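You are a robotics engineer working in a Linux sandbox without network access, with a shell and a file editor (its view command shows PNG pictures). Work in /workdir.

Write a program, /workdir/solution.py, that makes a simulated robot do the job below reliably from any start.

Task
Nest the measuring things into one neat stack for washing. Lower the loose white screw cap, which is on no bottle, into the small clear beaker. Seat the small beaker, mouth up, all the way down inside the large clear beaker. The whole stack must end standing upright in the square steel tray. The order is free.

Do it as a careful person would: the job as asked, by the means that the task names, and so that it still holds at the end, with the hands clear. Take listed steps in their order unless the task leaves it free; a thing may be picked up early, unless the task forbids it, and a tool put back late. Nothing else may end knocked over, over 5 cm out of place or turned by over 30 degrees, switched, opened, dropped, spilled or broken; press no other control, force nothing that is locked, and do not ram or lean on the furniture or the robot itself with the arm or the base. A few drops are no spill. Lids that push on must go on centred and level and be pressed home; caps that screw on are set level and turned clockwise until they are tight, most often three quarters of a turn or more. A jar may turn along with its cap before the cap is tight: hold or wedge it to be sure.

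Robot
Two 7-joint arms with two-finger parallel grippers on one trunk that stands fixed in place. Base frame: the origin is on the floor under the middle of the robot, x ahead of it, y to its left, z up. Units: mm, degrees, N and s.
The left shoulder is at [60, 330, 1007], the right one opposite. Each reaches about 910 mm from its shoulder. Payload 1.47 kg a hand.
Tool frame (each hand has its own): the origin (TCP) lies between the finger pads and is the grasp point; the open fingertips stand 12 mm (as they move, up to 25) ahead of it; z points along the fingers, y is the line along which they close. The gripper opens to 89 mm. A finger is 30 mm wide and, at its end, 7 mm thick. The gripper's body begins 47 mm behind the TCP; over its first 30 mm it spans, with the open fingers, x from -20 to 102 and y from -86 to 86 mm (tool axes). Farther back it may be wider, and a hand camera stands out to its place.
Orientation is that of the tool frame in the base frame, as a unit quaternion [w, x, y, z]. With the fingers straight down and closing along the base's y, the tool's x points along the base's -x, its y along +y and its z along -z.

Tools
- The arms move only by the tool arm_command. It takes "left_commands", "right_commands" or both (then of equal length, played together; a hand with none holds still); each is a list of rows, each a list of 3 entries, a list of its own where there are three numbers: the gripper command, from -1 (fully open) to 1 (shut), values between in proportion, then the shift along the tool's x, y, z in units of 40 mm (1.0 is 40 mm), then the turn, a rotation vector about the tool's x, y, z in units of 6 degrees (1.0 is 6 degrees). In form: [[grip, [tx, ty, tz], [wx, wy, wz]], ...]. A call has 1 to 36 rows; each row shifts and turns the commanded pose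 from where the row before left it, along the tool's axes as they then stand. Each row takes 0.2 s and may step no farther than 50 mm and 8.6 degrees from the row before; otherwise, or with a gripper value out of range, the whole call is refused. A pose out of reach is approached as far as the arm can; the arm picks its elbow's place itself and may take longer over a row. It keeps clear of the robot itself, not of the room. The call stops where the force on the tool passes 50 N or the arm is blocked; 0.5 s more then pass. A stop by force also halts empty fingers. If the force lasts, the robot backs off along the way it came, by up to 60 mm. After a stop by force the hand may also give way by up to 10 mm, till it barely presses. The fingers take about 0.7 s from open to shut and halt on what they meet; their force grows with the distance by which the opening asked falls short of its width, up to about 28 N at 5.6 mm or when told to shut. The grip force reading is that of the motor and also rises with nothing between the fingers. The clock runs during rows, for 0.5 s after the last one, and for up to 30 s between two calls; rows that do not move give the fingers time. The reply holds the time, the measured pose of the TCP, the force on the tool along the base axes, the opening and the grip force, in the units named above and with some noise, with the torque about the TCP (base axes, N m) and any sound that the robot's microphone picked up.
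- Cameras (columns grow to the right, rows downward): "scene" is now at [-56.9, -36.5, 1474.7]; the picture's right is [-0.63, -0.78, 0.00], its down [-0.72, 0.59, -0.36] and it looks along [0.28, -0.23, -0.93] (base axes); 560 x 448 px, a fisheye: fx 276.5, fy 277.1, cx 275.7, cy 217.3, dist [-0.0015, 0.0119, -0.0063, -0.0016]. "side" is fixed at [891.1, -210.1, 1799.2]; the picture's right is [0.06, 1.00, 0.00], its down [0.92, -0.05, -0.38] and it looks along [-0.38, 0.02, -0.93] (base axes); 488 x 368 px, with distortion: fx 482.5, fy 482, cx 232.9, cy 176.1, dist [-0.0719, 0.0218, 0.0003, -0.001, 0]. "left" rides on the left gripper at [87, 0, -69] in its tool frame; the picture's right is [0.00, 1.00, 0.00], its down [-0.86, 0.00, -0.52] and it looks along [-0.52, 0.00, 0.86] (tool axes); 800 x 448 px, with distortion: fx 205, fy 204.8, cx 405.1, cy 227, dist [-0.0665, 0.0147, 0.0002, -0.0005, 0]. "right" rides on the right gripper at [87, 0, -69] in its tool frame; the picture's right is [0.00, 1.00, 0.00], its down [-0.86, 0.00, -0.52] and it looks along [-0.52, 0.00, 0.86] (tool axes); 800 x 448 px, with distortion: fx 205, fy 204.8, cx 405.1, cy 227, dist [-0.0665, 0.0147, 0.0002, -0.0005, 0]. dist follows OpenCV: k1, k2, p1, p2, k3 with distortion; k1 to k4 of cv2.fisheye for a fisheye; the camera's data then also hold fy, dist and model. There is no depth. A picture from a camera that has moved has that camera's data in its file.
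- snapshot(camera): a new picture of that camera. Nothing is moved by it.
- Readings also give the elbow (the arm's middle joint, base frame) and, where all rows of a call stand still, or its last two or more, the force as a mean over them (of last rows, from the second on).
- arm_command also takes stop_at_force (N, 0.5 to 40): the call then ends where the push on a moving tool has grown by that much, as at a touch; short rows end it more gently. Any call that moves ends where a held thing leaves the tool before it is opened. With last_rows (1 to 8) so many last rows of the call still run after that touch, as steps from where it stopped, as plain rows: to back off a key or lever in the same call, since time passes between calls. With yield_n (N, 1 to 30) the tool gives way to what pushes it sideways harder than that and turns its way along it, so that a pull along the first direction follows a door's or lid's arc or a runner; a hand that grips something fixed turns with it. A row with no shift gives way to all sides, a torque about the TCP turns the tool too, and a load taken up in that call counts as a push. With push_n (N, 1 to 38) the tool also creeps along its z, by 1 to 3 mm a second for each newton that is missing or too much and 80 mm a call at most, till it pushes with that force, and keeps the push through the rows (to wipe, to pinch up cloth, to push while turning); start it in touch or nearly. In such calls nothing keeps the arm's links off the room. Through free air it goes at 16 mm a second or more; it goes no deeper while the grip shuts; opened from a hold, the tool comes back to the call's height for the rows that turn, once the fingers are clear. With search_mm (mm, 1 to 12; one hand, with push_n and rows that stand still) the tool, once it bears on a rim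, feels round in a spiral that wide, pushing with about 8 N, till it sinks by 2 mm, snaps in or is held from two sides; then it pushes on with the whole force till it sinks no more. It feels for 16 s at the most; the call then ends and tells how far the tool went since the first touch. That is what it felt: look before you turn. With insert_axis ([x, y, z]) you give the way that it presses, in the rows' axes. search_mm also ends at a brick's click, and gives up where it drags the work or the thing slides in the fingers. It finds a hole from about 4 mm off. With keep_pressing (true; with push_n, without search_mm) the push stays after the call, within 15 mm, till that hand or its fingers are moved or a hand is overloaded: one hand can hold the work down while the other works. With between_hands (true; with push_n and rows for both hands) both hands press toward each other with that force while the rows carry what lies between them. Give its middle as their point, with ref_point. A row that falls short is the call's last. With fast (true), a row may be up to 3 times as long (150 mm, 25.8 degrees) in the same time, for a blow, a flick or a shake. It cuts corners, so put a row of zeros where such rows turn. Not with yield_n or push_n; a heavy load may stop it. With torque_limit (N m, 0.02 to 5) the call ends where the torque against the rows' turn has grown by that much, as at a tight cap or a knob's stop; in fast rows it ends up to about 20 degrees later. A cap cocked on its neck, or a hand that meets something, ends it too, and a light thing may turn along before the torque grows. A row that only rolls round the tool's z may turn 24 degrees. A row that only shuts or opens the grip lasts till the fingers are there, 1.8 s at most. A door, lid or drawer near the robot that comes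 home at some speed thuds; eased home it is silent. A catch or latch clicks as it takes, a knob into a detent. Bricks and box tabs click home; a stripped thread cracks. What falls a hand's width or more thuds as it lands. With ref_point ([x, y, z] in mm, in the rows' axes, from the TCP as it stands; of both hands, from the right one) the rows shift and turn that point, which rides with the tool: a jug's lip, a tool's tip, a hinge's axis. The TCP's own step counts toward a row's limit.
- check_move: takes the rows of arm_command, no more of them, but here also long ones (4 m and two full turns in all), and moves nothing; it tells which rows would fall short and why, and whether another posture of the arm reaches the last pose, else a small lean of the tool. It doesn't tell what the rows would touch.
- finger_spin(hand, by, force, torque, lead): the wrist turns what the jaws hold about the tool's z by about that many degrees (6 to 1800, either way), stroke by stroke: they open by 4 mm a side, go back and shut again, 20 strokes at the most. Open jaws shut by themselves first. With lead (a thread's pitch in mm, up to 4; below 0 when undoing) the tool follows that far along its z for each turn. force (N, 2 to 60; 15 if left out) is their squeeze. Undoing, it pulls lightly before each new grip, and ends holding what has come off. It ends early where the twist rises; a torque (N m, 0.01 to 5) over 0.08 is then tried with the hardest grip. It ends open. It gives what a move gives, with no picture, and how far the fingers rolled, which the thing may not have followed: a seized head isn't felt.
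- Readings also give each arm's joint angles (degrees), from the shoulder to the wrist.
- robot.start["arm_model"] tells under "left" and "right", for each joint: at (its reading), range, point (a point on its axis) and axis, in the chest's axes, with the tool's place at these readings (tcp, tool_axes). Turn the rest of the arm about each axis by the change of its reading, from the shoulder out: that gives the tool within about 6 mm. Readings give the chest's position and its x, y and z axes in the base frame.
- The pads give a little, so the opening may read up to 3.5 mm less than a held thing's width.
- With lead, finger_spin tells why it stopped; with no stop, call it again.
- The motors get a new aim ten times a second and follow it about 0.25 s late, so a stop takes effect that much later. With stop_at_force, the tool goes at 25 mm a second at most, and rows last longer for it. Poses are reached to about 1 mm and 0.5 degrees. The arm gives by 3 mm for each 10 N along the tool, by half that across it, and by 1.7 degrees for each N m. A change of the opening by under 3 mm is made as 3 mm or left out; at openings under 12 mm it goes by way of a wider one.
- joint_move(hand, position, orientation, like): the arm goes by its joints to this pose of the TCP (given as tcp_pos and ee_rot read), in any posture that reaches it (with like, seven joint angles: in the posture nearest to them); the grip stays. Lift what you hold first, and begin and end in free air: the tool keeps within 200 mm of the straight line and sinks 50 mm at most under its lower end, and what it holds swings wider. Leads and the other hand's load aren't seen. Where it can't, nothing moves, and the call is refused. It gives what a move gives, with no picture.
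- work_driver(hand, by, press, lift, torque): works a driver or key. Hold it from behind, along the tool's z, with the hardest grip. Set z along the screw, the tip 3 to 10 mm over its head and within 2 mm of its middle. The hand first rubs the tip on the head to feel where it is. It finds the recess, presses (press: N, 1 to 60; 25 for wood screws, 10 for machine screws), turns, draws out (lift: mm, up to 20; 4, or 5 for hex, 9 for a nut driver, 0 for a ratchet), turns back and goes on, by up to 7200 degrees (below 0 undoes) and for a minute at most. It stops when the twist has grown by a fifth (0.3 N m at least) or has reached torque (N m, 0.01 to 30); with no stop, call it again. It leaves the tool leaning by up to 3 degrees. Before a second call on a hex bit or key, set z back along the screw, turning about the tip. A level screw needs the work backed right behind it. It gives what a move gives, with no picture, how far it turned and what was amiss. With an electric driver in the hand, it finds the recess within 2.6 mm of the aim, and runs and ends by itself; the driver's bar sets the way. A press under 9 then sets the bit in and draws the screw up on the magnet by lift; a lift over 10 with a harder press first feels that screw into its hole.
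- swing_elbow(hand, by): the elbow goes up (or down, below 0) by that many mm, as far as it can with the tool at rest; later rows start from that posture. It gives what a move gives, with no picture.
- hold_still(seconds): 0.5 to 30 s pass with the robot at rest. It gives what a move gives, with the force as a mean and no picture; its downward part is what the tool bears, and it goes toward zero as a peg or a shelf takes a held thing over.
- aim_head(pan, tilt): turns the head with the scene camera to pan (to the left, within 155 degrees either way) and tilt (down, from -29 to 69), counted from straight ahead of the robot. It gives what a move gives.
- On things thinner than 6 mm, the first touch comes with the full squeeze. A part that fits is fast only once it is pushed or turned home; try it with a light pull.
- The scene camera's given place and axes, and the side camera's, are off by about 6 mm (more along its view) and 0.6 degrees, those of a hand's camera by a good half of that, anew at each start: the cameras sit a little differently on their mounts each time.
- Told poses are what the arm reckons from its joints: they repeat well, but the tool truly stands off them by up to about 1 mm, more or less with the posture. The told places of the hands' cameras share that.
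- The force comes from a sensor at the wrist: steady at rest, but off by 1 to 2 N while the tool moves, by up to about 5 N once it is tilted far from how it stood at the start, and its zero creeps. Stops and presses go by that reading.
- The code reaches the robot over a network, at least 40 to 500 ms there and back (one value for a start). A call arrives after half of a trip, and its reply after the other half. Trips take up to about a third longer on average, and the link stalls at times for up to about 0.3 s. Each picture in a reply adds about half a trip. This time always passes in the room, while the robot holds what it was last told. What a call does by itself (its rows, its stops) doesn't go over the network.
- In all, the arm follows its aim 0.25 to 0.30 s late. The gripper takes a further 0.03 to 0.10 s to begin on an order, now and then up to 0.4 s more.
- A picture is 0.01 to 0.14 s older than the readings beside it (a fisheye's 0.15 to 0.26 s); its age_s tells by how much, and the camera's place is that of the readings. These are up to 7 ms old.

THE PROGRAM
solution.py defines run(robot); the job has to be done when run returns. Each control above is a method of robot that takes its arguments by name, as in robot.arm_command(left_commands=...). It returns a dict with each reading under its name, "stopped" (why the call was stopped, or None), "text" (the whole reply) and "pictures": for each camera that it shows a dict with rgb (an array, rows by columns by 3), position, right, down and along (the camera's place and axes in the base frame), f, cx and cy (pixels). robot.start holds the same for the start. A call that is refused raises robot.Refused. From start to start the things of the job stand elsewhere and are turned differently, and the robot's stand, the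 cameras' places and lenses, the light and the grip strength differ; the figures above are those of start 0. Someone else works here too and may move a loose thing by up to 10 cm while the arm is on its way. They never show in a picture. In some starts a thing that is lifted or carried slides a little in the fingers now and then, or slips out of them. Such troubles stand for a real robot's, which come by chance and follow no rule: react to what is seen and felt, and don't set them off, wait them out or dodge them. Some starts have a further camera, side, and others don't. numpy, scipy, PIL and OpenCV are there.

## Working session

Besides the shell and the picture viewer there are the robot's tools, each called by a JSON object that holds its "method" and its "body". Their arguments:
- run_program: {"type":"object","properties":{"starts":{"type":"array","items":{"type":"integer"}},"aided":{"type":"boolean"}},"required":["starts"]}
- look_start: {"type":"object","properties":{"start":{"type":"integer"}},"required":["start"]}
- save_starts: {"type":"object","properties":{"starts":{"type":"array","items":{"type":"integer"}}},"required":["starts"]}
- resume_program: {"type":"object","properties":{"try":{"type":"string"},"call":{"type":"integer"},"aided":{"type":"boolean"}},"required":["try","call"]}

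Start 0 reads:
t: 0.0
left_tcp_pos: [379.1, 99.5, 1128.9]
left_ee_rot: [0.0, -0.001, 1.0, 0.001]
left_force: [0.0, 0.0, 0.0]
left_wrist_torque: [0.0, 0.0, 0.0]
left_opening: 89.0
left_gripper_force: 0.0
left_joint angles: [49.9, -15.5, -11.5, 106.0, -3.1, 89.3, -141.1]
left_elbow: [48.9, 358.9, 1303.1]
right_tcp_pos: [392.4, -245.4, 1115.9]
right_ee_rot: [0.0, 0.0, 1.0, 0.0]
right_force: [0.0, 0.0, 0.0]
right_wrist_torque: [0.0, 0.0, 0.0]
right_opening: 89.0
right_gripper_force: 0.0
right_joint angles: [77.0, -38.9, -41.0, 115.4, -24.5, 95.4, -139.6]
right_elbow: [59.0, -487.0, 1260.1]
chest position: [-0.1, 0.1, 1007.1]
chest axes: [[1.0, -0.0002, 0.0], [0.0002, 1.0, 0.0], [0.0, 0.0, 1.0]]
head pan, tilt: [-39.0, 68.8]
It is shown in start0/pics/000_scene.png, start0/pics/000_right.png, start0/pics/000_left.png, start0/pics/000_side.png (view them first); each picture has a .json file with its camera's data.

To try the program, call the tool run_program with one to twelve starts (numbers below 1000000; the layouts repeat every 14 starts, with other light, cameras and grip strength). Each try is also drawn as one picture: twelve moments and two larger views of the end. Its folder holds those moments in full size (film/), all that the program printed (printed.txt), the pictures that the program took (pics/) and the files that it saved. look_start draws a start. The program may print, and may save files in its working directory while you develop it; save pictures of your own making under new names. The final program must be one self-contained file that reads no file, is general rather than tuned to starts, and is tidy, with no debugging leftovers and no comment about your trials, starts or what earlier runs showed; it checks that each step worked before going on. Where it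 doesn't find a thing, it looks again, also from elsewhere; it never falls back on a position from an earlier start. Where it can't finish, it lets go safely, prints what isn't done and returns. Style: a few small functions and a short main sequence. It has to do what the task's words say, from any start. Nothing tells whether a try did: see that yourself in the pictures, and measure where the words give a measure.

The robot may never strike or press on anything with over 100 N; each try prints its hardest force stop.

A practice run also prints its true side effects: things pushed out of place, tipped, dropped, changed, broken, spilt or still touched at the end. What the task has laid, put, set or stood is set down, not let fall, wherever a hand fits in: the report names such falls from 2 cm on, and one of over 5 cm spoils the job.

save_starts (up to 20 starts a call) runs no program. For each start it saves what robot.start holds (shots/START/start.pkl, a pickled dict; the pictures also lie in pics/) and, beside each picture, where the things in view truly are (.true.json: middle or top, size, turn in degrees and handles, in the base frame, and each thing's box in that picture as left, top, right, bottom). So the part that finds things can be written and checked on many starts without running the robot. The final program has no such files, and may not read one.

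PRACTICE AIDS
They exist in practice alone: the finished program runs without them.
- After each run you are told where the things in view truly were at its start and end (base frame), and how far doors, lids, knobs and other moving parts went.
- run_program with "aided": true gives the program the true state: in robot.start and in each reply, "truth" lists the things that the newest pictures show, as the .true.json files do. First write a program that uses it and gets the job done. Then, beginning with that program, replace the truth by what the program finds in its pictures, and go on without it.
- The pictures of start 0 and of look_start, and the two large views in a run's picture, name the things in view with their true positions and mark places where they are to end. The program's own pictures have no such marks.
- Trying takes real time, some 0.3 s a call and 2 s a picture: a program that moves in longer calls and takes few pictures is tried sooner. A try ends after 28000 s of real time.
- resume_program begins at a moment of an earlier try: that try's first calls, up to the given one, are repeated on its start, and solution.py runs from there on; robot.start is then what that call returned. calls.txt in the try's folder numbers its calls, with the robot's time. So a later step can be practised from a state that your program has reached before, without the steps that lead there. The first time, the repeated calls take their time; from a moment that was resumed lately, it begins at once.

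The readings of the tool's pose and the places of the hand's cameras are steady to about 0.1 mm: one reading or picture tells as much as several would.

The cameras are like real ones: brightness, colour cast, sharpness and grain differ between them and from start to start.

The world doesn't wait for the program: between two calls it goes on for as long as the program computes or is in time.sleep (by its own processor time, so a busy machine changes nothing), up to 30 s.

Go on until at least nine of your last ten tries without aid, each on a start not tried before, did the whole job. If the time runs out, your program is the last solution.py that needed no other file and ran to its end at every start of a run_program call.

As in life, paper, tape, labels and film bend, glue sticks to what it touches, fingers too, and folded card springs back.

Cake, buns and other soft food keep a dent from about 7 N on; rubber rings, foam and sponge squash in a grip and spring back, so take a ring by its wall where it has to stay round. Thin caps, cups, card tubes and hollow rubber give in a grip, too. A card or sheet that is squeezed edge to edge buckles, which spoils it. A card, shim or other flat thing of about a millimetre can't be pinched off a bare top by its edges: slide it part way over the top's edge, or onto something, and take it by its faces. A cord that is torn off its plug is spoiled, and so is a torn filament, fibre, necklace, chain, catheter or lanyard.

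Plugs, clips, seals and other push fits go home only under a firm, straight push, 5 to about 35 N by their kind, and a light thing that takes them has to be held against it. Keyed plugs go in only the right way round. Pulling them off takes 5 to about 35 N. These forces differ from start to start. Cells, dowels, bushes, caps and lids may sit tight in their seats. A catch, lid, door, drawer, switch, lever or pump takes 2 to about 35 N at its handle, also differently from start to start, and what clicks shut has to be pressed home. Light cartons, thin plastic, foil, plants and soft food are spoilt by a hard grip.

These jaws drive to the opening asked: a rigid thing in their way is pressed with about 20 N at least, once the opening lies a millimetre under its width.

```bash
cd /workdir; ls -laR . | head -50; for f in start0/pics/*.json; do echo $f; cat $f; echo; done; nproc; free -g; python3 -c "import cv2, numpy, scipy; print(cv2.__version__, numpy.__version__, scipy.__version__)"; pip list 2>/dev/null
```

```text
.:
total 16
drwxr-xr-x  4 agent agent 4096 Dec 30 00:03 .
drwxr-xr-x 22 root  root  4096 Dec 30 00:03 ..
drwxr-xr-x  2 agent agent 4096 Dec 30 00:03 pics
drwxr-xr-x  3 agent agent 4096 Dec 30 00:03 start0

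./pics:
total 8
drwxr-xr-x 2 agent agent 4096 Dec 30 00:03 .
drwxr-xr-x 4 agent agent 4096 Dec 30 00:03 ..

./start0:
total 12
drwxr-xr-x 3 agent agent 4096 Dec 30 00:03 .
drwxr-xr-x 4 agent agent 4096 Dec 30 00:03 ..
drwxr-xr-x 2 agent agent 4096 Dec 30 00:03 pics

./start0/pics:
total 1328
drwxr-xr-x 2 agent agent   4096 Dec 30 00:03 .
drwxr-xr-x 3 agent agent   4096 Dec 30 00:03 ..
-rw-r--r-- 1 agent agent    268 Jan  1  1970 000_left.json
-rw-r--r-- 1 agent agent 396389 Jan  1  1970 000_left.png
-rw-r--r-- 1 agent agent    271 Jan  1  1970 000_right.json
-rw-r--r-- 1 agent agent 416779 Jan  1  1970 000_right.png
-rw-r--r-- 1 agent agent    273 Jan  1  1970 000_scene.json
-rw-r--r-- 1 agent agent 300864 Jan  1  1970 000_scene.png
-rw-r--r-- 1 agent agent    274 Jan  1  1970 000_side.json
-rw-r--r-- 1 agent agent 214899 Jan  1  1970 000_side.png
start0/pics/000_left.json
{"position": [292.1, 99.5, 1198.8], "right": [-0.002, 1.0, 0.001], "down": [0.8556, 0.0012, 0.5176], "along": [0.5176, 0.0019, -0.8556], "f": 205.0, "cx": 405.1, "cy": 227.0, "fy": 204.8, "dist": [-0.0665, 0.0147, 0.0002, -0.0005, 0], "model": "radial", "age_s": 0.04}
start0/pics/000_right.json
{"position": [305.7, -245.3, 1185.6], "right": [-0.0006, 1.0, 0.0003], "down": [0.8553, 0.0004, 0.518], "along": [0.518, 0.0006, -0.8553], "f": 205.0, "cx": 405.1, "cy": 227.0, "fy": 204.8, "dist": [-0.0665, 0.0147, 0.0002, -0.0005, 0], "model": "radial", "age_s": 0.038}
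start0/pics/000_scene.json
{"position": [-56.9, -36.5, 1474.7], "right": [-0.6292, -0.7773, 0.0], "down": [-0.7244, 0.5864, -0.3624], "along": [0.2816, -0.228, -0.932], "f": 276.5, "cx": 275.7, "cy": 217.3, "fy": 277.1, "dist": [-0.0015, 0.0119, -0.0063, -0.0016], "model": "fisheye", "age_s": 0.197}
start0/pics/000_side.json
{"position": [891.1, -210.1, 1799.2], "right": [0.0569, 0.9984, 0.0], "down": [0.9242, -0.0527, -0.3783], "along": [-0.3777, 0.0215, -0.9257], "f": 482.5, "cx": 232.9, "cy": 176.1, "fy": 482.0, "dist": [-0.0719, 0.0218, 0.0003, -0.001, 0], "model": "radial", "age_s": 0.097}
2
               total        used        free      shared  buff/cache   available
Mem:               3           0           3           0           0           3
Swap:              0           0           0
4.12.0 2.3.5 1.16.1
```

View /workdir/start0/pics/000_scene.png

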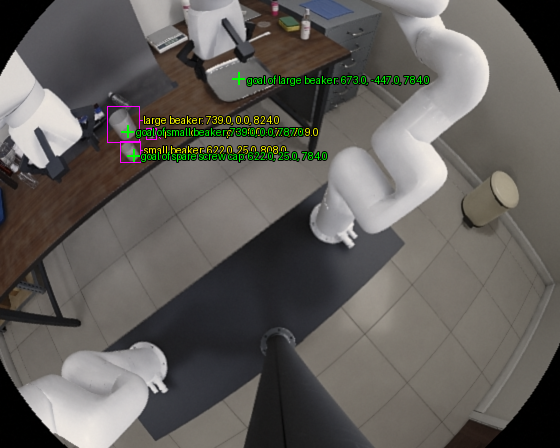

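View /workdir/start0/pics/000_right.png

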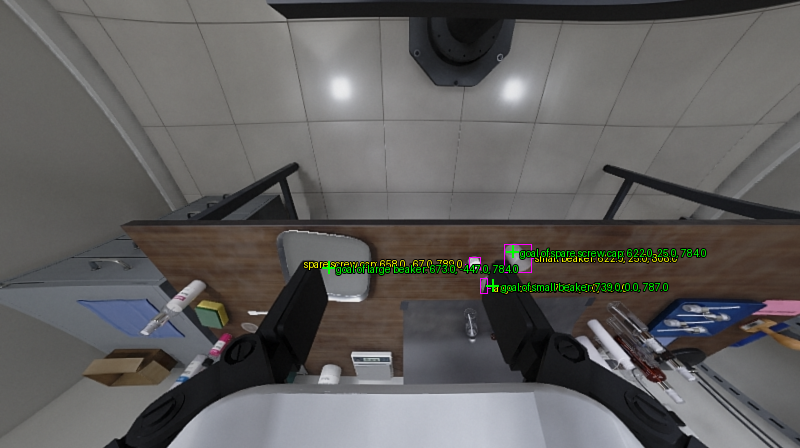

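View /workdir/start0/pics/000_left.png

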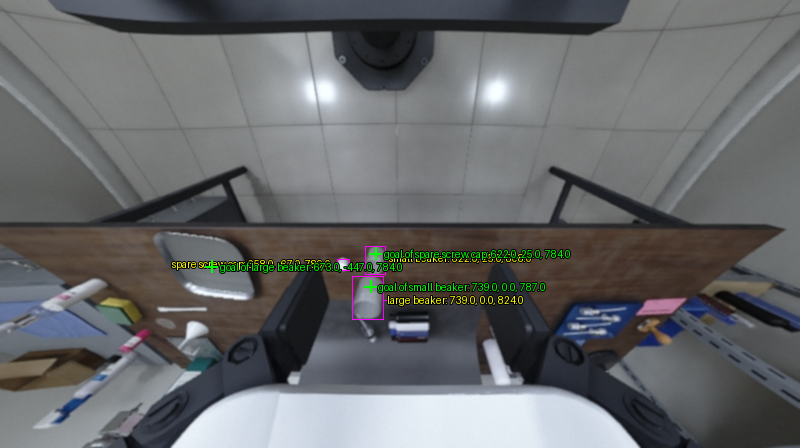

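View /workdir/start0/pics/000_side.png

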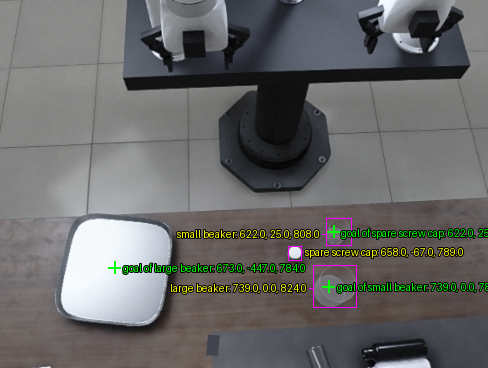

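{"method": "save_starts", "body": {"starts": [0,1,2,3,4,5,6,7,8,9,10,11,12,13,14,15,16,17,18,19]}}

```text
shots/0: start.pkl, pics/000_scene.true.json, pics/000_right.true.json, pics/000_left.true.json, pics/000_side.true.json
shots/1: start.pkl, pics/000_scene.true.json, pics/000_right.true.json, pics/000_left.true.json, pics/000_side.true.json
shots/2: start.pkl, pics/000_scene.true.json, pics/000_right.true.json, pics/000_left.true.json, pics/000_side.true.json
shots/3: start.pkl, pics/000_scene.true.json, pics/000_right.true.json, pics/000_left.true.json, pics/000_side.true.json
shots/4: start.pkl, pics/000_scene.true.json, pics/000_right.true.json, pics/000_left.true.json, pics/000_side.true.json
shots/5: start.pkl, pics/000_scene.true.json, pics/000_right.true.json, pics/000_left.true.json, pics/000_side.true.json
shots/6: start.pkl, pics/000_scene.true.json, pics/000_right.true.json, pics/000_left.true.json, pics/000_side.true.json
shots/7: start.pkl, pics/000_scene.true.json, pics/000_right.true.json, pics/000_left.true.json, pics/000_side.true.json
shots/8: start.pkl, pics/000_scene.true.json, pics/000_right.true.json, pics/000_left.true.json, pics/000_side.true.json
shots/9: start.pkl, pics/000_scene.true.json, pics/000_right.true.json, pics/000_left.true.json, pics/000_side.true.json
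shots/10: start.pkl, pics/000_scene.true.json, pics/000_right.true.json, pics/000_left.true.json, pics/000_side.true.json
shots/11: start.pkl, pics/000_scene.true.json, pics/000_right.true.json, pics/000_left.true.json, pics/000_side.true.json
shots/12: start.pkl, pics/000_scene.true.json, pics/000_right.true.json, pics/000_left.true.json, pics/000_side.true.json
shots/13: start.pkl, pics/000_scene.true.json, pics/000_right.true.json, pics/000_left.true.json, pics/000_side.true.json
shots/14: start.pkl, pics/000_scene.true.json, pics/000_right.true.json, pics/000_left.true.json, pics/000_side.true.json
shots/15: start.pkl, pics/000_scene.true.json, pics/000_right.true.json, pics/000_left.true.json, pics/000_side.true.json
shots/16: start.pkl, pics/000_scene.true.json, pics/000_right.true.json, pics/000_left.true.json, pics/000_side.true.json
shots/17: start.pkl, pics/000_scene.true.json, pics/000_right.true.json, pics/000_left.true.json, pics/000_side.true.json
shots/18: start.pkl, pics/000_scene.true.json, pics/000_right.true.json, pics/000_left.true.json, pics/000_side.true.json
shots/19: start.pkl, pics/000_scene.true.json, pics/000_right.true.json, pics/000_left.true.json, pics/000_side.true.json
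```

```bash
cd /workdir; ls shots/0/pics; for f in shots/0/pics/*.true.json; do echo $f; cat $f; echo; done; python3 -c "
import pickle
d=pickle.load(open('shots/0/start.pkl','rb'))
for k,v in d.items():
    if k=='pictures':
        for c,p in v.items(): print(c,{a:(b if a!='rgb' else b.shape) for a,b in p.items()})
    else: print(k,v)
"
```

```text
000_left.json
000_left.png
000_left.true.json
000_right.json
000_right.png
000_right.true.json
000_scene.json
000_scene.png
000_scene.true.json
000_side.json
000_side.png
000_side.true.json
shots/0/pics/000_left.true.json
{"time_s": 0.0, "things": [{"name": "spare screw cap", "centre": [658.0, -67.0, 789.0], "size": [27.0, 27.0, 18.0], "yaw": -155.0, "tilt": 0, "foot_top_z": [780.0, 798.0], "box": [337, 259, 349, 270]}, {"name": "beaker small", "top": [622.0, 25.0, 784.0], "size": [26.0, 26.0], "yaw": 69.0}, {"name": "small beaker", "centre": [622.0, 25.0, 808.0], "size": [44.0, 43.0, 56.0], "yaw": 69.0, "tilt": 0, "foot_top_z": [780.0, 836.0], "box": [365, 246, 385, 274]}, {"name": "beaker", "top": [739.0, 0.0, 784.0], "size": [47.0, 47.0], "yaw": -53.0}, {"name": "large beaker", "centre": [739.0, 0.0, 824.0], "size": [72.0, 70.0, 88.0], "yaw": -53.0, "tilt": 0, "foot_top_z": [780.0, 868.0], "box": [352, 276, 383, 319]}, {"name": "drip tray", "top": [673.0, -447.0, 784.0], "size": [159.0, 159.0], "yaw": -98.0}]}
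shots/0/pics/000_right.true.json
{"time_s": 0.0, "things": [{"name": "spare screw cap", "centre": [658.0, -67.0, 789.0], "size": [27.0, 27.0, 18.0], "yaw": -155.0, "tilt": 0, "foot_top_z": [780.0, 798.0], "box": [469, 257, 480, 269]}, {"name": "beaker small", "top": [622.0, 25.0, 784.0], "size": [26.0, 26.0], "yaw": 69.0}, {"name": "small beaker", "centre": [622.0, 25.0, 808.0], "size": [44.0, 43.0, 56.0], "yaw": 69.0, "tilt": 0, "foot_top_z": [780.0, 836.0], "box": [504, 244, 531, 272]}, {"name": "beaker", "top": [739.0, 0.0, 784.0], "size": [47.0, 47.0], "yaw": -53.0}, {"name": "large beaker", "centre": [739.0, 0.0, 824.0], "size": [72.0, 70.0, 88.0], "yaw": -53.0, "tilt": 0, "foot_top_z": [780.0, 868.0], "box": [480, 278, 487, 293]}, {"name": "drip tray", "top": [673.0, -447.0, 784.0], "size": [159.0, 159.0], "yaw": -98.0}]}
shots/0/pics/000_scene.true.json
{"time_s": 0.0, "things": [{"name": "spare screw cap", "centre": [658.0, -67.0, 789.0], "size": [27.0, 27.0, 18.0], "yaw": -155.0, "tilt": 0, "foot_top_z": [780.0, 798.0], "box": [146, 128, 156, 139]}, {"name": "beaker small", "top": [622.0, 25.0, 784.0], "size": [26.0, 26.0], "yaw": 69.0}, {"name": "small beaker", "centre": [622.0, 25.0, 808.0], "size": [44.0, 43.0, 56.0], "yaw": 69.0, "tilt": 0, "foot_top_z": [780.0, 836.0], "box": [120, 141, 140, 162]}, {"name": "beaker", "top": [739.0, 0.0, 784.0], "size": [47.0, 47.0], "yaw": -53.0}, {"name": "large beaker", "centre": [739.0, 0.0, 824.0], "size": [72.0, 70.0, 88.0], "yaw": -53.0, "tilt": 0, "foot_top_z": [780.0, 868.0], "box": [107, 106, 139, 142]}, {"name": "drip tray", "top": [673.0, -447.0, 784.0], "size": [159.0, 159.0], "yaw": -98.0}]}
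shots/0/pics/000_side.true.json
{"time_s": 0.0, "things": [{"name": "spare screw cap", "centre": [658.0, -67.0, 789.0], "size": [27.0, 27.0, 18.0], "yaw": -155.0, "tilt": 0, "foot_top_z": [780.0, 798.0], "box": [288, 246, 301, 260]}, {"name": "beaker small", "top": [622.0, 25.0, 784.0], "size": [26.0, 26.0], "yaw": 69.0}, {"name": "small beaker", "centre": [622.0, 25.0, 808.0], "size": [44.0, 43.0, 56.0], "yaw": 69.0, "tilt": 0, "foot_top_z": [780.0, 836.0], "box": [326, 218, 351, 245]}, {"name": "beaker", "top": [739.0, 0.0, 784.0], "size": [47.0, 47.0], "yaw": -53.0}, {"name": "large beaker", "centre": [739.0, 0.0, 824.0], "size": [72.0, 70.0, 88.0], "yaw": -53.0, "tilt": 0, "foot_top_z": [780.0, 868.0], "box": [313, 265, 356, 307]}, {"name": "drip tray", "top": [673.0, -447.0, 784.0], "size": [159.0, 159.0], "yaw": -98.0}]}
stopped None
text t: 0.0
left_tcp_pos: [379.1, 99.5, 1128.9]
left_ee_rot: [0.0, -0.001, 1.0, 0.001]
left_force: [0.0, 0.0, 0.0]
left_wrist_torque: [0.0, 0.0, 0.0]
left_opening: 89.0
left_gripper_force: 0.0
left_joint angles: [49.9, -15.5, -11.5, 106.0, -3.1, 89.3, -141.1]
left_elbow: [48.9, 358.9, 1303.1]
right_tcp_pos: [392.4, -245.4, 1115.9]
right_ee_rot: [0.0, 0.0, 1.0, 0.0]
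right_force: [0.0, 0.0, 0.0]
right_wrist_torque: [0.0, 0.0, 0.0]
right_opening: 89.0
right_gripper_force: 0.0
right_joint angles: [77.0, -38.9, -41.0, 115.4, -24.5, 95.4, -139.6]
right_elbow: [59.0, -487.0, 1260.1]
chest position: [-0.1, 0.1, 1007.1]
chest axes: [[1.0, -0.0002, 0.0], [0.0002, 1.0, 0.0], [0.0, 0.0, 1.0]]
head pan, tilt: [-39.0, 68.8]
t 0.0
left_tcp_pos [379.1, 99.5, 1128.9]
left_ee_rot [0.0, -0.001, 1.0, 0.001]
left_force [0.0, 0.0, 0.0]
left_wrist_torque [0.0, 0.0, 0.0]
left_opening 89.0
left_gripper_force 0.0
left_joint angles [49.9, -15.5, -11.5, 106.0, -3.1, 89.3, -141.1]
left_elbow [48.9, 358.9, 1303.1]
right_tcp_pos [392.4, -245.4, 1115.9]
right_ee_rot [0.0, 0.0, 1.0, 0.0]
right_force [0.0, 0.0, 0.0]
right_wrist_torque [0.0, 0.0, 0.0]
right_opening 89.0
right_gripper_force 0.0
right_joint angles [77.0, -38.9, -41.0, 115.4, -24.5, 95.4, -139.6]
right_elbow [59.0, -487.0, 1260.1]
chest position [-0.1, 0.1, 1007.1]
chest axes [[1.0, -0.0002, 0.0], [0.0002, 1.0, 0.0], [0.0, 0.0, 1.0]]
head pan, tilt [-39.0, 68.8]
scene {'position': array([ -56.9,  -36.5, 1474.7]), 'right': array([-0.6292, -0.7773,  0.    ]), 'down': array([-0.7244,  0.5864, -0.3624]), 'along': array([ 0.2816, -0.228 , -0.932 ]), 'f': 276.5, 'cx': 275.7, 'cy': 217.3, 'fy': 277.1, 'dist': array([-0.0015,  0.0119, -0.0063, -0.0016]), 'model': 'fisheye', 'age_s': 0.197, 'rgb': (448, 560, 3)}
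right {'position': array([ 305.7, -245.3, 1185.6]), 'right': array([-6.e-04,  1.e+00,  3.e-04]), 'down': array([8.553e-01, 4.000e-04, 5.180e-01]), 'along': array([ 5.180e-01,  6.000e-04, -8.553e-01]), 'f': 205.0, 'cx': 405.1, 'cy': 227.0, 'fy': 204.8, 'dist': array([-0.0665,  0.0147,  0.0002, -0.0005,  0.    ]), 'model': 'radial', 'age_s': 0.038, 'rgb': (448, 800, 3)}
left {'position': array([ 292.1,   99.5, 1198.8]), 'right': array([-0.002,  1.   ,  0.001]), 'down': array([0.8556, 0.0012, 0.5176]), 'along': array([ 0.5176,  0.0019, -0.8556]), 'f': 205.0, 'cx': 405.1, 'cy': 227.0, 'fy': 204.8, 'dist': array([-0.0665,  0.0147,  0.0002, -0.0005,  0.    ]), 'model': 'radial', 'age_s': 0.04, 'rgb': (448, 800, 3)}
side {'position': array([ 891.1, -210.1, 1799.2]), 'right': array([0.0569, 0.9984, 0.    ]), 'down': array([ 0.9242, -0.0527, -0.3783]), 'along': array([-0.3777,  0.0215, -0.9257]), 'f': 482.5, 'cx': 232.9, 'cy': 176.1, 'fy': 482.0, 'dist': array([-0.0719,  0.0218,  0.0003, -0.001 ,  0.    ]), 'model': 'radial', 'age_s': 0.097, 'rgb': (368, 488, 3)}
arm_model {'left': {'at': [49.86, -15.54, -11.51, 106.03, -3.13, 89.25, -141.14], 'range': [[-175.0, 175.0], [-116.0, 118.0], [-175.0, 175.0], [-3.0, 181.0], [-175.0, 175.0], [-95.0, 178.0], [-175.0, 175.0]], 'point': [[60.0, 330.0, 0.0], [60.0, 330.0, 0.0], [9.4, 390.0, 282.3], [49.3, 358.9, 296.1], [319.7, 146.9, 368.7], [319.7, 146.9, 368.7], [378.9, 99.4, 271.7]], 'axis': [[0.0, 0.0, -1.0], [0.7644, 0.6447, 0.0], [0.1727, -0.2048, -0.9634], [0.6251, 0.7787, -0.0535], [-0.7793, 0.6265, 0.0138], [0.6266, 0.7794, 0.0012], [-0.0002, -0.0014, 1.0]], 'slides': [False, False, False, False, False, False, False], 'tcp': [379.0, 99.6, 121.9], 'tool_axes': [[-1.0, -0.0012, -0.0002], [-0.0012, 1.0, 0.0014], [0.0002, 0.0014, -1.0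]]}, 'right': {'at': [77.0, -38.91, -41.02, 115.38, -24.47, 95.38, -139.56], 'range': [[-175.0, 175.0], [-116.0, 118.0], [-175.0, 175.0], [-3.0, 181.0], [-175.0, 175.0], [-95.0, 178.0], [-175.0, 175.0]], 'point': [[60.0, -330.0, 0.0], [60.0, -330.0, 0.0], [18.6, -509.3, 228.0], [59.1, -487.1, 252.9], [334.4, -294.7, 355.5], [334.4, -294.7, 355.5], [392.3, -245.3, 258.6]], 'axis': [[0.0, 0.0, 1.0], [-0.9744, 0.225, 0.0], [-0.1413, -0.6121, 0.7781], [-0.6202, 0.6674, 0.4123], [0.7577, 0.6456, 0.0947], [-0.6486, 0.7612, -0.0001], [0.0007, 0.0005, -1.0]], 'slides': [False, False, False, False, False, False, False], 'tcp': [392.4, -245.3, 108.8], 'tool_axes': [[-1.0, 0.0002, -0.0007], [0.0002, 1.0, 0.0005], [0.0007, 0.0005, -1.0]]}}
```

```bash
cd /workdir; python3 -c "
import pickle,json,glob
for s in range(20):
    d=pickle.load(open(f'shots/{s}/start.pkl','rb'))
    T={}
    for f in glob.glob(f'shots/{s}/pics/*.true.json'):
        for t in json.load(open(f))['things']: T[t['name']]=t
    print(s,list(d['pictures']),d['left_tcp_pos'],d['right_tcp_pos'],d['chest position'],d['head pan, tilt'], [ (c,p['f'],p['rgb'].shape) for c,p in d['pictures'].items()])
    for n,t in T.items(): print('   ',n,t.get('centre',t.get('top')),t['size'],t['yaw'],t.get('tilt'),t.get('foot_top_z'))
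"
```

```text
0 ['scene', 'right', 'left', 'side'] [379.1, 99.5, 1128.9] [392.4, -245.4, 1115.9] [-0.1, 0.1, 1007.1] [-39.0, 68.8] [('scene', 276.5, (448, 560, 3)), ('right', 205.0, (448, 800, 3)), ('left', 205.0, (448, 800, 3)), ('side', 482.5, (368, 488, 3))]
    spare screw cap [658.0, -67.0, 789.0] [27.0, 27.0, 18.0] -155.0 0 [780.0, 798.0]
    beaker small [622.0, 25.0, 784.0] [26.0, 26.0] 69.0 None None
    small beaker [622.0, 25.0, 808.0] [44.0, 43.0, 56.0] 69.0 0 [780.0, 836.0]
    beaker [739.0, 0.0, 784.0] [47.0, 47.0] -53.0 None None
    large beaker [739.0, 0.0, 824.0] [72.0, 70.0, 88.0] -53.0 0 [780.0, 868.0]
    drip tray [673.0, -447.0, 784.0] [159.0, 159.0] -98.0 None None
1 ['scene', 'right', 'left', 'side'] [318.1, 636.4, 1134.2] [365.4, -139.9, 1182.0] [0.0, 0.0, 1007.1] [-10.3, 43.7] [('scene', 276.5, (448, 560, 3)), ('right', 205.0, (448, 800, 3)), ('left', 205.0, (448, 800, 3)), ('side', 271.3, (368, 488, 3))]
    spare screw cap [743.0, 274.0, 789.0] [27.0, 27.0, 18.0] -37.0 0 [780.0, 798.0]
    beaker small [547.0, 150.0, 784.0] [26.0, 26.0] -121.0 None None
    small beaker [547.0, 150.0, 808.0] [44.0, 43.0, 56.0] -121.0 0 [780.0, 836.0]
    beaker [662.0, 19.0, 784.0] [47.0, 47.0] 74.0 None None
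    large beaker [662.0, 19.0, 824.0] [72.0, 70.0, 88.0] 74.0 0 [780.0, 868.0]
    drip tray [653.0, -241.0, 784.0] [159.0, 159.0] -155.0 None None
2 ['scene', 'right', 'left', 'side'] [253.6, 680.9, 1113.6] [388.2, -48.1, 1083.9] [-0.0, 0.0, 1006.9] [24.3, 23.5] [('scene', 276.5, (448, 560, 3)), ('right', 205.0, (448, 800, 3)), ('left', 205.0, (448, 800, 3)), ('side', 306.2, (368, 488, 3))]
    spare screw cap [725.0, 505.0, 789.0] [27.0, 27.0, 18.0] 27.0 0 [780.0, 798.0]
    beaker small [544.0, 369.0, 784.0] [26.0, 26.0] 19.0 None None
    small beaker [544.0, 369.0, 808.0] [44.0, 43.0, 56.0] 19.0 0 [780.0, 836.0]
    beaker [648.0, -4.0, 784.0] [47.0, 47.0] -129.0 None None
    large beaker [648.0, -4.0, 824.0] [72.0, 70.0, 88.0] -129.0 0 [780.0, 868.0]
    drip tray [639.0, -195.0, 791.0] [228.0, 228.0, 21.0] 89.0 0 [780.0, 801.0]
3 ['scene', 'right', 'left', 'side'] [343.9, 187.0, 1142.9] [357.6, -159.9, 1170.9] [-0.1, 0.0, 1006.9] [10.9, 23.3] [('scene', 276.5, (448, 560, 3)), ('right', 205.0, (448, 800, 3)), ('left', 205.0, (448, 800, 3)), ('side', 388.1, (368, 488, 3))]
    spare screw cap [585.0, 205.0, 789.0] [27.0, 27.0, 18.0] -24.0 0 [780.0, 798.0]
    beaker small [714.0, 177.0, 784.0] [26.0, 26.0] 136.0 None None
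    small beaker [714.0, 177.0, 808.0] [44.0, 43.0, 56.0] 136.0 0 [780.0, 836.0]
    beaker [622.0, -73.0, 784.0] [47.0, 47.0] 107.0 None None
    large beaker [622.0, -73.0, 824.0] [72.0, 70.0, 88.0] 107.0 0 [780.0, 868.0]
    drip tray [750.0, -398.0, 784.0] [159.0, 159.0] -96.0 None None
4 ['scene', 'right', 'left', 'side'] [356.0, 295.5, 1150.6] [388.6, -49.6, 1124.9] [0.1, 0.1, 1006.9] [7.0, 40.0] [('scene', 276.5, (448, 560, 3)), ('right', 205.0, (448, 800, 3)), ('left', 205.0, (448, 800, 3)), ('side', 409.8, (368, 488, 3))]
    spare screw cap [579.0, 157.0, 789.0] [27.0, 27.0, 18.0] -46.0 0 [780.0, 798.0]
    beaker small [633.0, 378.0, 784.0] [26.0, 26.0] -34.0 None None
    small beaker [633.0, 378.0, 808.0] [44.0, 43.0, 56.0] -34.0 0 [780.0, 836.0]
    beaker [613.0, 279.0, 784.0] [47.0, 47.0] -79.0 None None
    large beaker [613.0, 279.0, 824.0] [72.0, 70.0, 88.0] -79.0 0 [780.0, 868.0]
    drip tray [612.0, -206.0, 791.0] [228.0, 228.0, 21.0] -79.0 0 [780.0, 801.0]
5 ['scene', 'right', 'left', 'side'] [343.9, 310.4, 1130.7] [318.1, -34.4, 1155.5] [-0.0, -0.0, 1007.3] [25.5, 45.5] [('scene', 276.5, (448, 560, 3)), ('right', 205.0, (448, 800, 3)), ('left', 205.0, (448, 800, 3)), ('side', 388.1, (368, 488, 3))]
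    spare screw cap [645.0, 414.0, 789.0] [27.0, 27.0, 18.0] -128.0 0 [780.0, 798.0]
    beaker small [528.0, 70.0, 784.0] [26.0, 26.0] 71.0 None None
    small beaker [528.0, 70.0, 808.0] [44.0, 43.0, 56.0] 71.0 0 [780.0, 836.0]
    beaker [672.0, 317.0, 784.0] [47.0, 47.0] -141.0 None None
    large beaker [672.0, 317.0, 824.0] [72.0, 70.0, 88.0] -141.0 0 [780.0, 868.0]
    drip tray [620.0, -138.0, 784.0] [159.0, 159.0] -57.0 None None
6 ['scene', 'right', 'left', 'side'] [399.4, 308.3, 1130.6] [387.0, -62.0, 1173.2] [0.1, -0.0, 1006.9] [26.0, 68.8] [('scene', 276.5, (448, 560, 3)), ('right', 205.0, (448, 800, 3)), ('left', 205.0, (448, 800, 3)), ('side', 482.5, (368, 488, 3))]
    spare screw cap [674.0, 403.0, 789.0] [27.0, 27.0, 18.0] 5.0 0 [780.0, 798.0]
    beaker small [591.0, 241.0, 784.0] [26.0, 26.0] 102.0 None None
    small beaker [591.0, 241.0, 808.0] [44.0, 43.0, 56.0] 102.0 0 [780.0, 836.0]
    beaker [719.0, -8.0, 784.0] [47.0, 47.0] -95.0 None None
    large beaker [719.0, -8.0, 824.0] [72.0, 70.0, 88.0] -95.0 0 [780.0, 868.0]
    drip tray [646.0, -271.0, 784.0] [159.0, 159.0] 91.0 None None
7 ['scene', 'right', 'left', 'side'] [358.0, 158.3, 1139.2] [363.8, -144.9, 1098.5] [0.1, -0.2, 1007.0] [10.5, 52.2] [('scene', 276.5, (448, 560, 3)), ('right', 205.0, (448, 800, 3)), ('left', 205.0, (448, 800, 3)), ('side', 356.4, (368, 488, 3))]
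    spare screw cap [664.0, 324.0, 789.0] [27.0, 27.0, 18.0] 22.0 0 [780.0, 798.0]
    beaker small [617.0, -61.0, 784.0] [26.0, 26.0] 49.0 None None
    small beaker [617.0, -61.0, 808.0] [44.0, 43.0, 56.0] 49.0 0 [780.0, 836.0]
    beaker [703.0, 29.0, 784.0] [47.0, 47.0] -74.0 None None
    large beaker [703.0, 29.0, 824.0] [72.0, 70.0, 88.0] -74.0 0 [780.0, 868.0]
    drip tray [622.0, -319.0, 791.0] [228.0, 228.0, 21.0] 10.0 0 [780.0, 801.0]
8 ['scene', 'right', 'left', 'side'] [483.5, 414.8, 1085.7] [319.4, -28.4, 1147.0] [0.1, 0.1, 1007.1] [21.6, 49.7] [('scene', 276.5, (448, 560, 3)), ('right', 205.0, (448, 800, 3)), ('left', 205.0, (448, 800, 3)), ('side', 482.2, (368, 488, 3))]
    spare screw cap [682.0, 421.0, 789.0] [27.0, 27.0, 18.0] 20.0 0 [780.0, 798.0]
    beaker small [635.0, 303.0, 784.0] [26.0, 26.0] 22.0 None None
    small beaker [635.0, 303.0, 808.0] [44.0, 43.0, 56.0] 22.0 0 [780.0, 836.0]
    beaker [654.0, 146.0, 784.0] [47.0, 47.0] -19.0 None None
    large beaker [654.0, 146.0, 824.0] [72.0, 70.0, 88.0] -19.0 0 [780.0, 868.0]
    drip tray [685.0, -177.0, 784.0] [159.0, 159.0] -107.0 None None
    overcap [853.0, 535.0, 914.0] [22.0, 22.0, 27.0] -78.0 0 [900.0, 928.0]Traceback (most recent call last):
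  File "<string>", line 9, in <module>
    for n,t in T.items(): print('   ',n,t.get('centre',t.get('top')),t['size'],t['yaw'],t.get('tilt'),t.get('foot_top_z'))
                                                                     ~^^^^^^^^
KeyError: 'size'
```

```bash
cd /workdir; python3 -c "
import pickle,json,glob
for s in range(8,20):
    d=pickle.load(open(f'shots/{s}/start.pkl','rb'))
    T={}
    for f in glob.glob(f'shots/{s}/pics/*.true.json'):
        for t in json.load(open(f))['things']: T[t['name']]=t
    print(s,list(d['pictures']),d['left_tcp_pos'],d['right_tcp_pos'],d['head pan, tilt'])
    for n,t in T.items():
        if n in('beaker','beaker small'): continue
        print('   ',n,t.get('centre',t.get('top')),t.get('size'),t.get('yaw'),t.get('foot_top_z'))
"
cat > mont.py <<'E'
import sys,pickle,numpy as np,cv2
cam=sys.argv[1]; ss=[int(a) for a in sys.argv[3:]]; cols=int(sys.argv[2])
ims=[]
for s in ss:
    d=pickle.load(open(f'shots/{s}/start.pkl','rb'))
    im=d['pictures'][cam]['rgb'][:,:,::-1].copy()
    cv2.putText(im,str(s),(5,25),0,0.9,(0,255,255),2); ims.append(im)
while len(ims)%cols: ims.append(ims[0]*0)
cv2.imwrite('/tmp/m.png',np.vstack([np.hstack(ims[i:i+cols]) for i in range(0,len(ims),cols)]))
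E
python3 mont.py side 4 0 1 2 3 4 5 6 7 8 9 10 11 12 13 14 15
```

```text
8 ['scene', 'right', 'left', 'side'] [483.5, 414.8, 1085.7] [319.4, -28.4, 1147.0] [21.6, 49.7]
    spare screw cap [682.0, 421.0, 789.0] [27.0, 27.0, 18.0] 20.0 [780.0, 798.0]
    small beaker [635.0, 303.0, 808.0] [44.0, 43.0, 56.0] 22.0 [780.0, 836.0]
    large beaker [654.0, 146.0, 824.0] [72.0, 70.0, 88.0] -19.0 [780.0, 868.0]
    drip tray [685.0, -177.0, 784.0] [159.0, 159.0] -107.0 None
    overcap [853.0, 535.0, 914.0] [22.0, 22.0, 27.0] -78.0 [900.0, 928.0]
    clear square bottle pump head [853.0, 535.0, 916.0] None None None
    short treatment pump [853.0, 535.0, 848.0] [27.0, 27.0, 123.0] -78.0 [786.0, 910.0]
9 ['scene', 'right', 'left', 'side'] [338.4, 198.4, 1117.7] [365.6, -139.9, 1115.1] [25.5, 64.8]
    spare screw cap [717.0, 191.0, 789.0] [27.0, 27.0, 18.0] -93.0 [780.0, 798.0]
    small beaker [631.0, 8.0, 808.0] [44.0, 43.0, 56.0] 18.0 [780.0, 836.0]
    large beaker [622.0, 276.0, 824.0] [72.0, 70.0, 88.0] 26.0 [780.0, 868.0]
    drip tray [615.0, -196.0, 791.0] [228.0, 228.0, 21.0] -106.0 [780.0, 801.0]
10 ['scene', 'right', 'left', 'side'] [310.5, 239.1, 1185.6] [387.1, -59.9, 1111.7] [-6.1, 35.6]
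    spare screw cap [666.0, 253.0, 789.0] [27.0, 27.0, 18.0] 47.0 [780.0, 798.0]
    small beaker [594.0, 299.0, 808.0] [44.0, 43.0, 56.0] 175.0 [780.0, 836.0]
    large beaker [663.0, 118.0, 824.0] [72.0, 70.0, 88.0] -114.0 [780.0, 868.0]
    drip tray [631.0, -193.0, 791.0] [228.0, 228.0, 21.0] -49.0 [780.0, 801.0]
11 ['scene', 'right', 'left', 'side'] [325.7, 217.6, 1171.4] [385.8, -66.1, 1119.2] [27.1, 40.8]
    spare screw cap [570.0, 359.0, 789.0] [27.0, 27.0, 18.0] 82.0 [780.0, 798.0]
    small beaker [600.0, 165.0, 808.0] [44.0, 43.0, 56.0] -70.0 [780.0, 836.0]
    large beaker [697.0, 250.0, 824.0] [72.0, 70.0, 88.0] 109.0 [780.0, 868.0]
    drip tray [617.0, -164.0, 791.0] [228.0, 228.0, 21.0] 26.0 [780.0, 801.0]
12 ['scene', 'right', 'left', 'side'] [339.1, 196.2, 1162.9] [369.2, -130.3, 1119.3] [6.6, 21.4]
    spare screw cap [667.0, 226.0, 789.0] [27.0, 27.0, 18.0] 107.0 [780.0, 798.0]
    small beaker [656.0, 138.0, 808.0] [44.0, 43.0, 56.0] -73.0 [780.0, 836.0]
    large beaker [702.0, -28.0, 824.0] [72.0, 70.0, 88.0] 164.0 [780.0, 868.0]
    drip tray [658.0, -259.0, 784.0] [159.0, 159.0] -169.0 None
13 ['scene', 'right', 'left', 'side'] [488.5, 450.6, 1089.4] [386.4, -66.5, 1177.8] [-14.3, 54.5]
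    spare screw cap [540.0, 424.0, 789.0] [27.0, 27.0, 18.0] -5.0 [780.0, 798.0]
    small beaker [613.0, 234.0, 808.0] [44.0, 43.0, 56.0] -107.0 [780.0, 836.0]
    large beaker [573.0, 104.0, 824.0] [72.0, 70.0, 88.0] 120.0 [780.0, 868.0]
    drip tray [564.0, -122.0, 791.0] [228.0, 228.0, 21.0] 176.0 [780.0, 801.0]
    overcap [840.0, 545.0, 946.0] [22.0, 22.0, 27.0] -90.0 [932.0, 960.0]
    clear square bottle pump head [753.0, 435.0, 916.0] None None None
    short treatment pump [753.0, 435.0, 848.0] [27.0, 27.0, 123.0] -78.0 [786.0, 910.0]
    square bottle [753.0, 435.0, 838.0] [36.0, 36.0, 116.0] -78.0 [780.0, 896.0]
    brown slim bottle pump head [840.0, 545.0, 948.0] None None None
    medium treatment pump [840.0, 545.0, 864.0] [27.0, 27.0, 155.0] -90.0 [787.0, 942.0]
    slim bottle [845.0, 410.0, 854.0] [33.0, 33.0, 148.0] -90.0 [780.0, 928.0]
14 ['scene', 'right', 'left', 'side'] [365.5, 140.3, 1141.7] [355.9, -161.8, 1181.3] [0.4, 53.8]
    spare screw cap [658.0, -67.0, 789.0] [27.0, 27.0, 18.0] -155.0 [780.0, 798.0]
    small beaker [622.0, 25.0, 808.0] [44.0, 43.0, 56.0] 69.0 [780.0, 836.0]
    large beaker [739.0, 0.0, 824.0] [72.0, 70.0, 88.0] -53.0 [780.0, 868.0]
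    drip tray [673.0, -447.0, 784.0] [159.0, 159.0] -98.0 None
15 ['scene', 'right', 'left', 'side'] [353.3, 169.1, 1161.4] [364.9, -142.2, 1111.4] [-7.9, 46.1]
    spare screw cap [743.0, 274.0, 789.0] [27.0, 27.0, 18.0] -37.0 [780.0, 798.0]
    small beaker [547.0, 150.0, 808.0] [44.0, 43.0, 56.0] -121.0 [780.0, 836.0]
    large beaker [662.0, 19.0, 824.0] [72.0, 70.0, 88.0] 74.0 [780.0, 868.0]
    drip tray [653.0, -241.0, 791.0] [228.0, 228.0, 21.0] -155.0 [780.0, 801.0]
16 ['scene', 'right', 'left', 'side'] [253.6, 680.7, 1182.9] [391.3, 1.4, 1140.3] [14.4, 37.6]
    spare screw cap [725.0, 505.0, 789.0] [27.0, 27.0, 18.0] 27.0 [780.0, 798.0]
    small beaker [544.0, 369.0, 808.0] [44.0, 43.0, 56.0] 19.0 [780.0, 836.0]
    large beaker [648.0, -4.0, 824.0] [72.0, 70.0, 88.0] -129.0 [780.0, 868.0]
    drip tray [639.0, -195.0, 784.0] [159.0, 159.0] 89.0 None
17 ['scene', 'right', 'left', 'side'] [359.5, 156.2, 1173.6] [352.4, -172.7, 1155.3] [-0.2, 65.3]
    spare screw cap [585.0, 205.0, 789.0] [27.0, 27.0, 18.0] -24.0 [780.0, 798.0]
    small beaker [714.0, 177.0, 808.0] [44.0, 43.0, 56.0] 136.0 [780.0, 836.0]
    large beaker [622.0, -73.0, 824.0] [72.0, 70.0, 88.0] 107.0 [780.0, 868.0]
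    drip tray [750.0, -398.0, 784.0] [159.0, 159.0] -96.0 None
18 ['scene', 'right', 'left', 'side'] [373.7, 417.5, 1168.8] [391.1, 21.3, 1126.3] [-14.5, 68.8]
    spare screw cap [579.0, 157.0, 789.0] [27.0, 27.0, 18.0] -46.0 [780.0, 798.0]
    small beaker [633.0, 378.0, 808.0] [44.0, 43.0, 56.0] -34.0 [780.0, 836.0]
    large beaker [613.0, 279.0, 824.0] [72.0, 70.0, 88.0] -79.0 [780.0, 868.0]
    drip tray [612.0, -206.0, 784.0] [159.0, 159.0] -79.0 None
19 ['scene', 'right', 'left', 'side'] [273.3, 669.1, 1141.2] [389.0, -45.9, 1095.1] [-6.2, 59.7]
    spare screw cap [645.0, 414.0, 789.0] [27.0, 27.0, 18.0] -128.0 [780.0, 798.0]
    small beaker [528.0, 70.0, 808.0] [44.0, 43.0, 56.0] 71.0 [780.0, 836.0]
    large beaker [672.0, 317.0, 824.0] [72.0, 70.0, 88.0] -141.0 [780.0, 868.0]
    drip tray [620.0, -138.0, 791.0] [228.0, 228.0, 21.0] -57.0 [780.0, 801.0]
```

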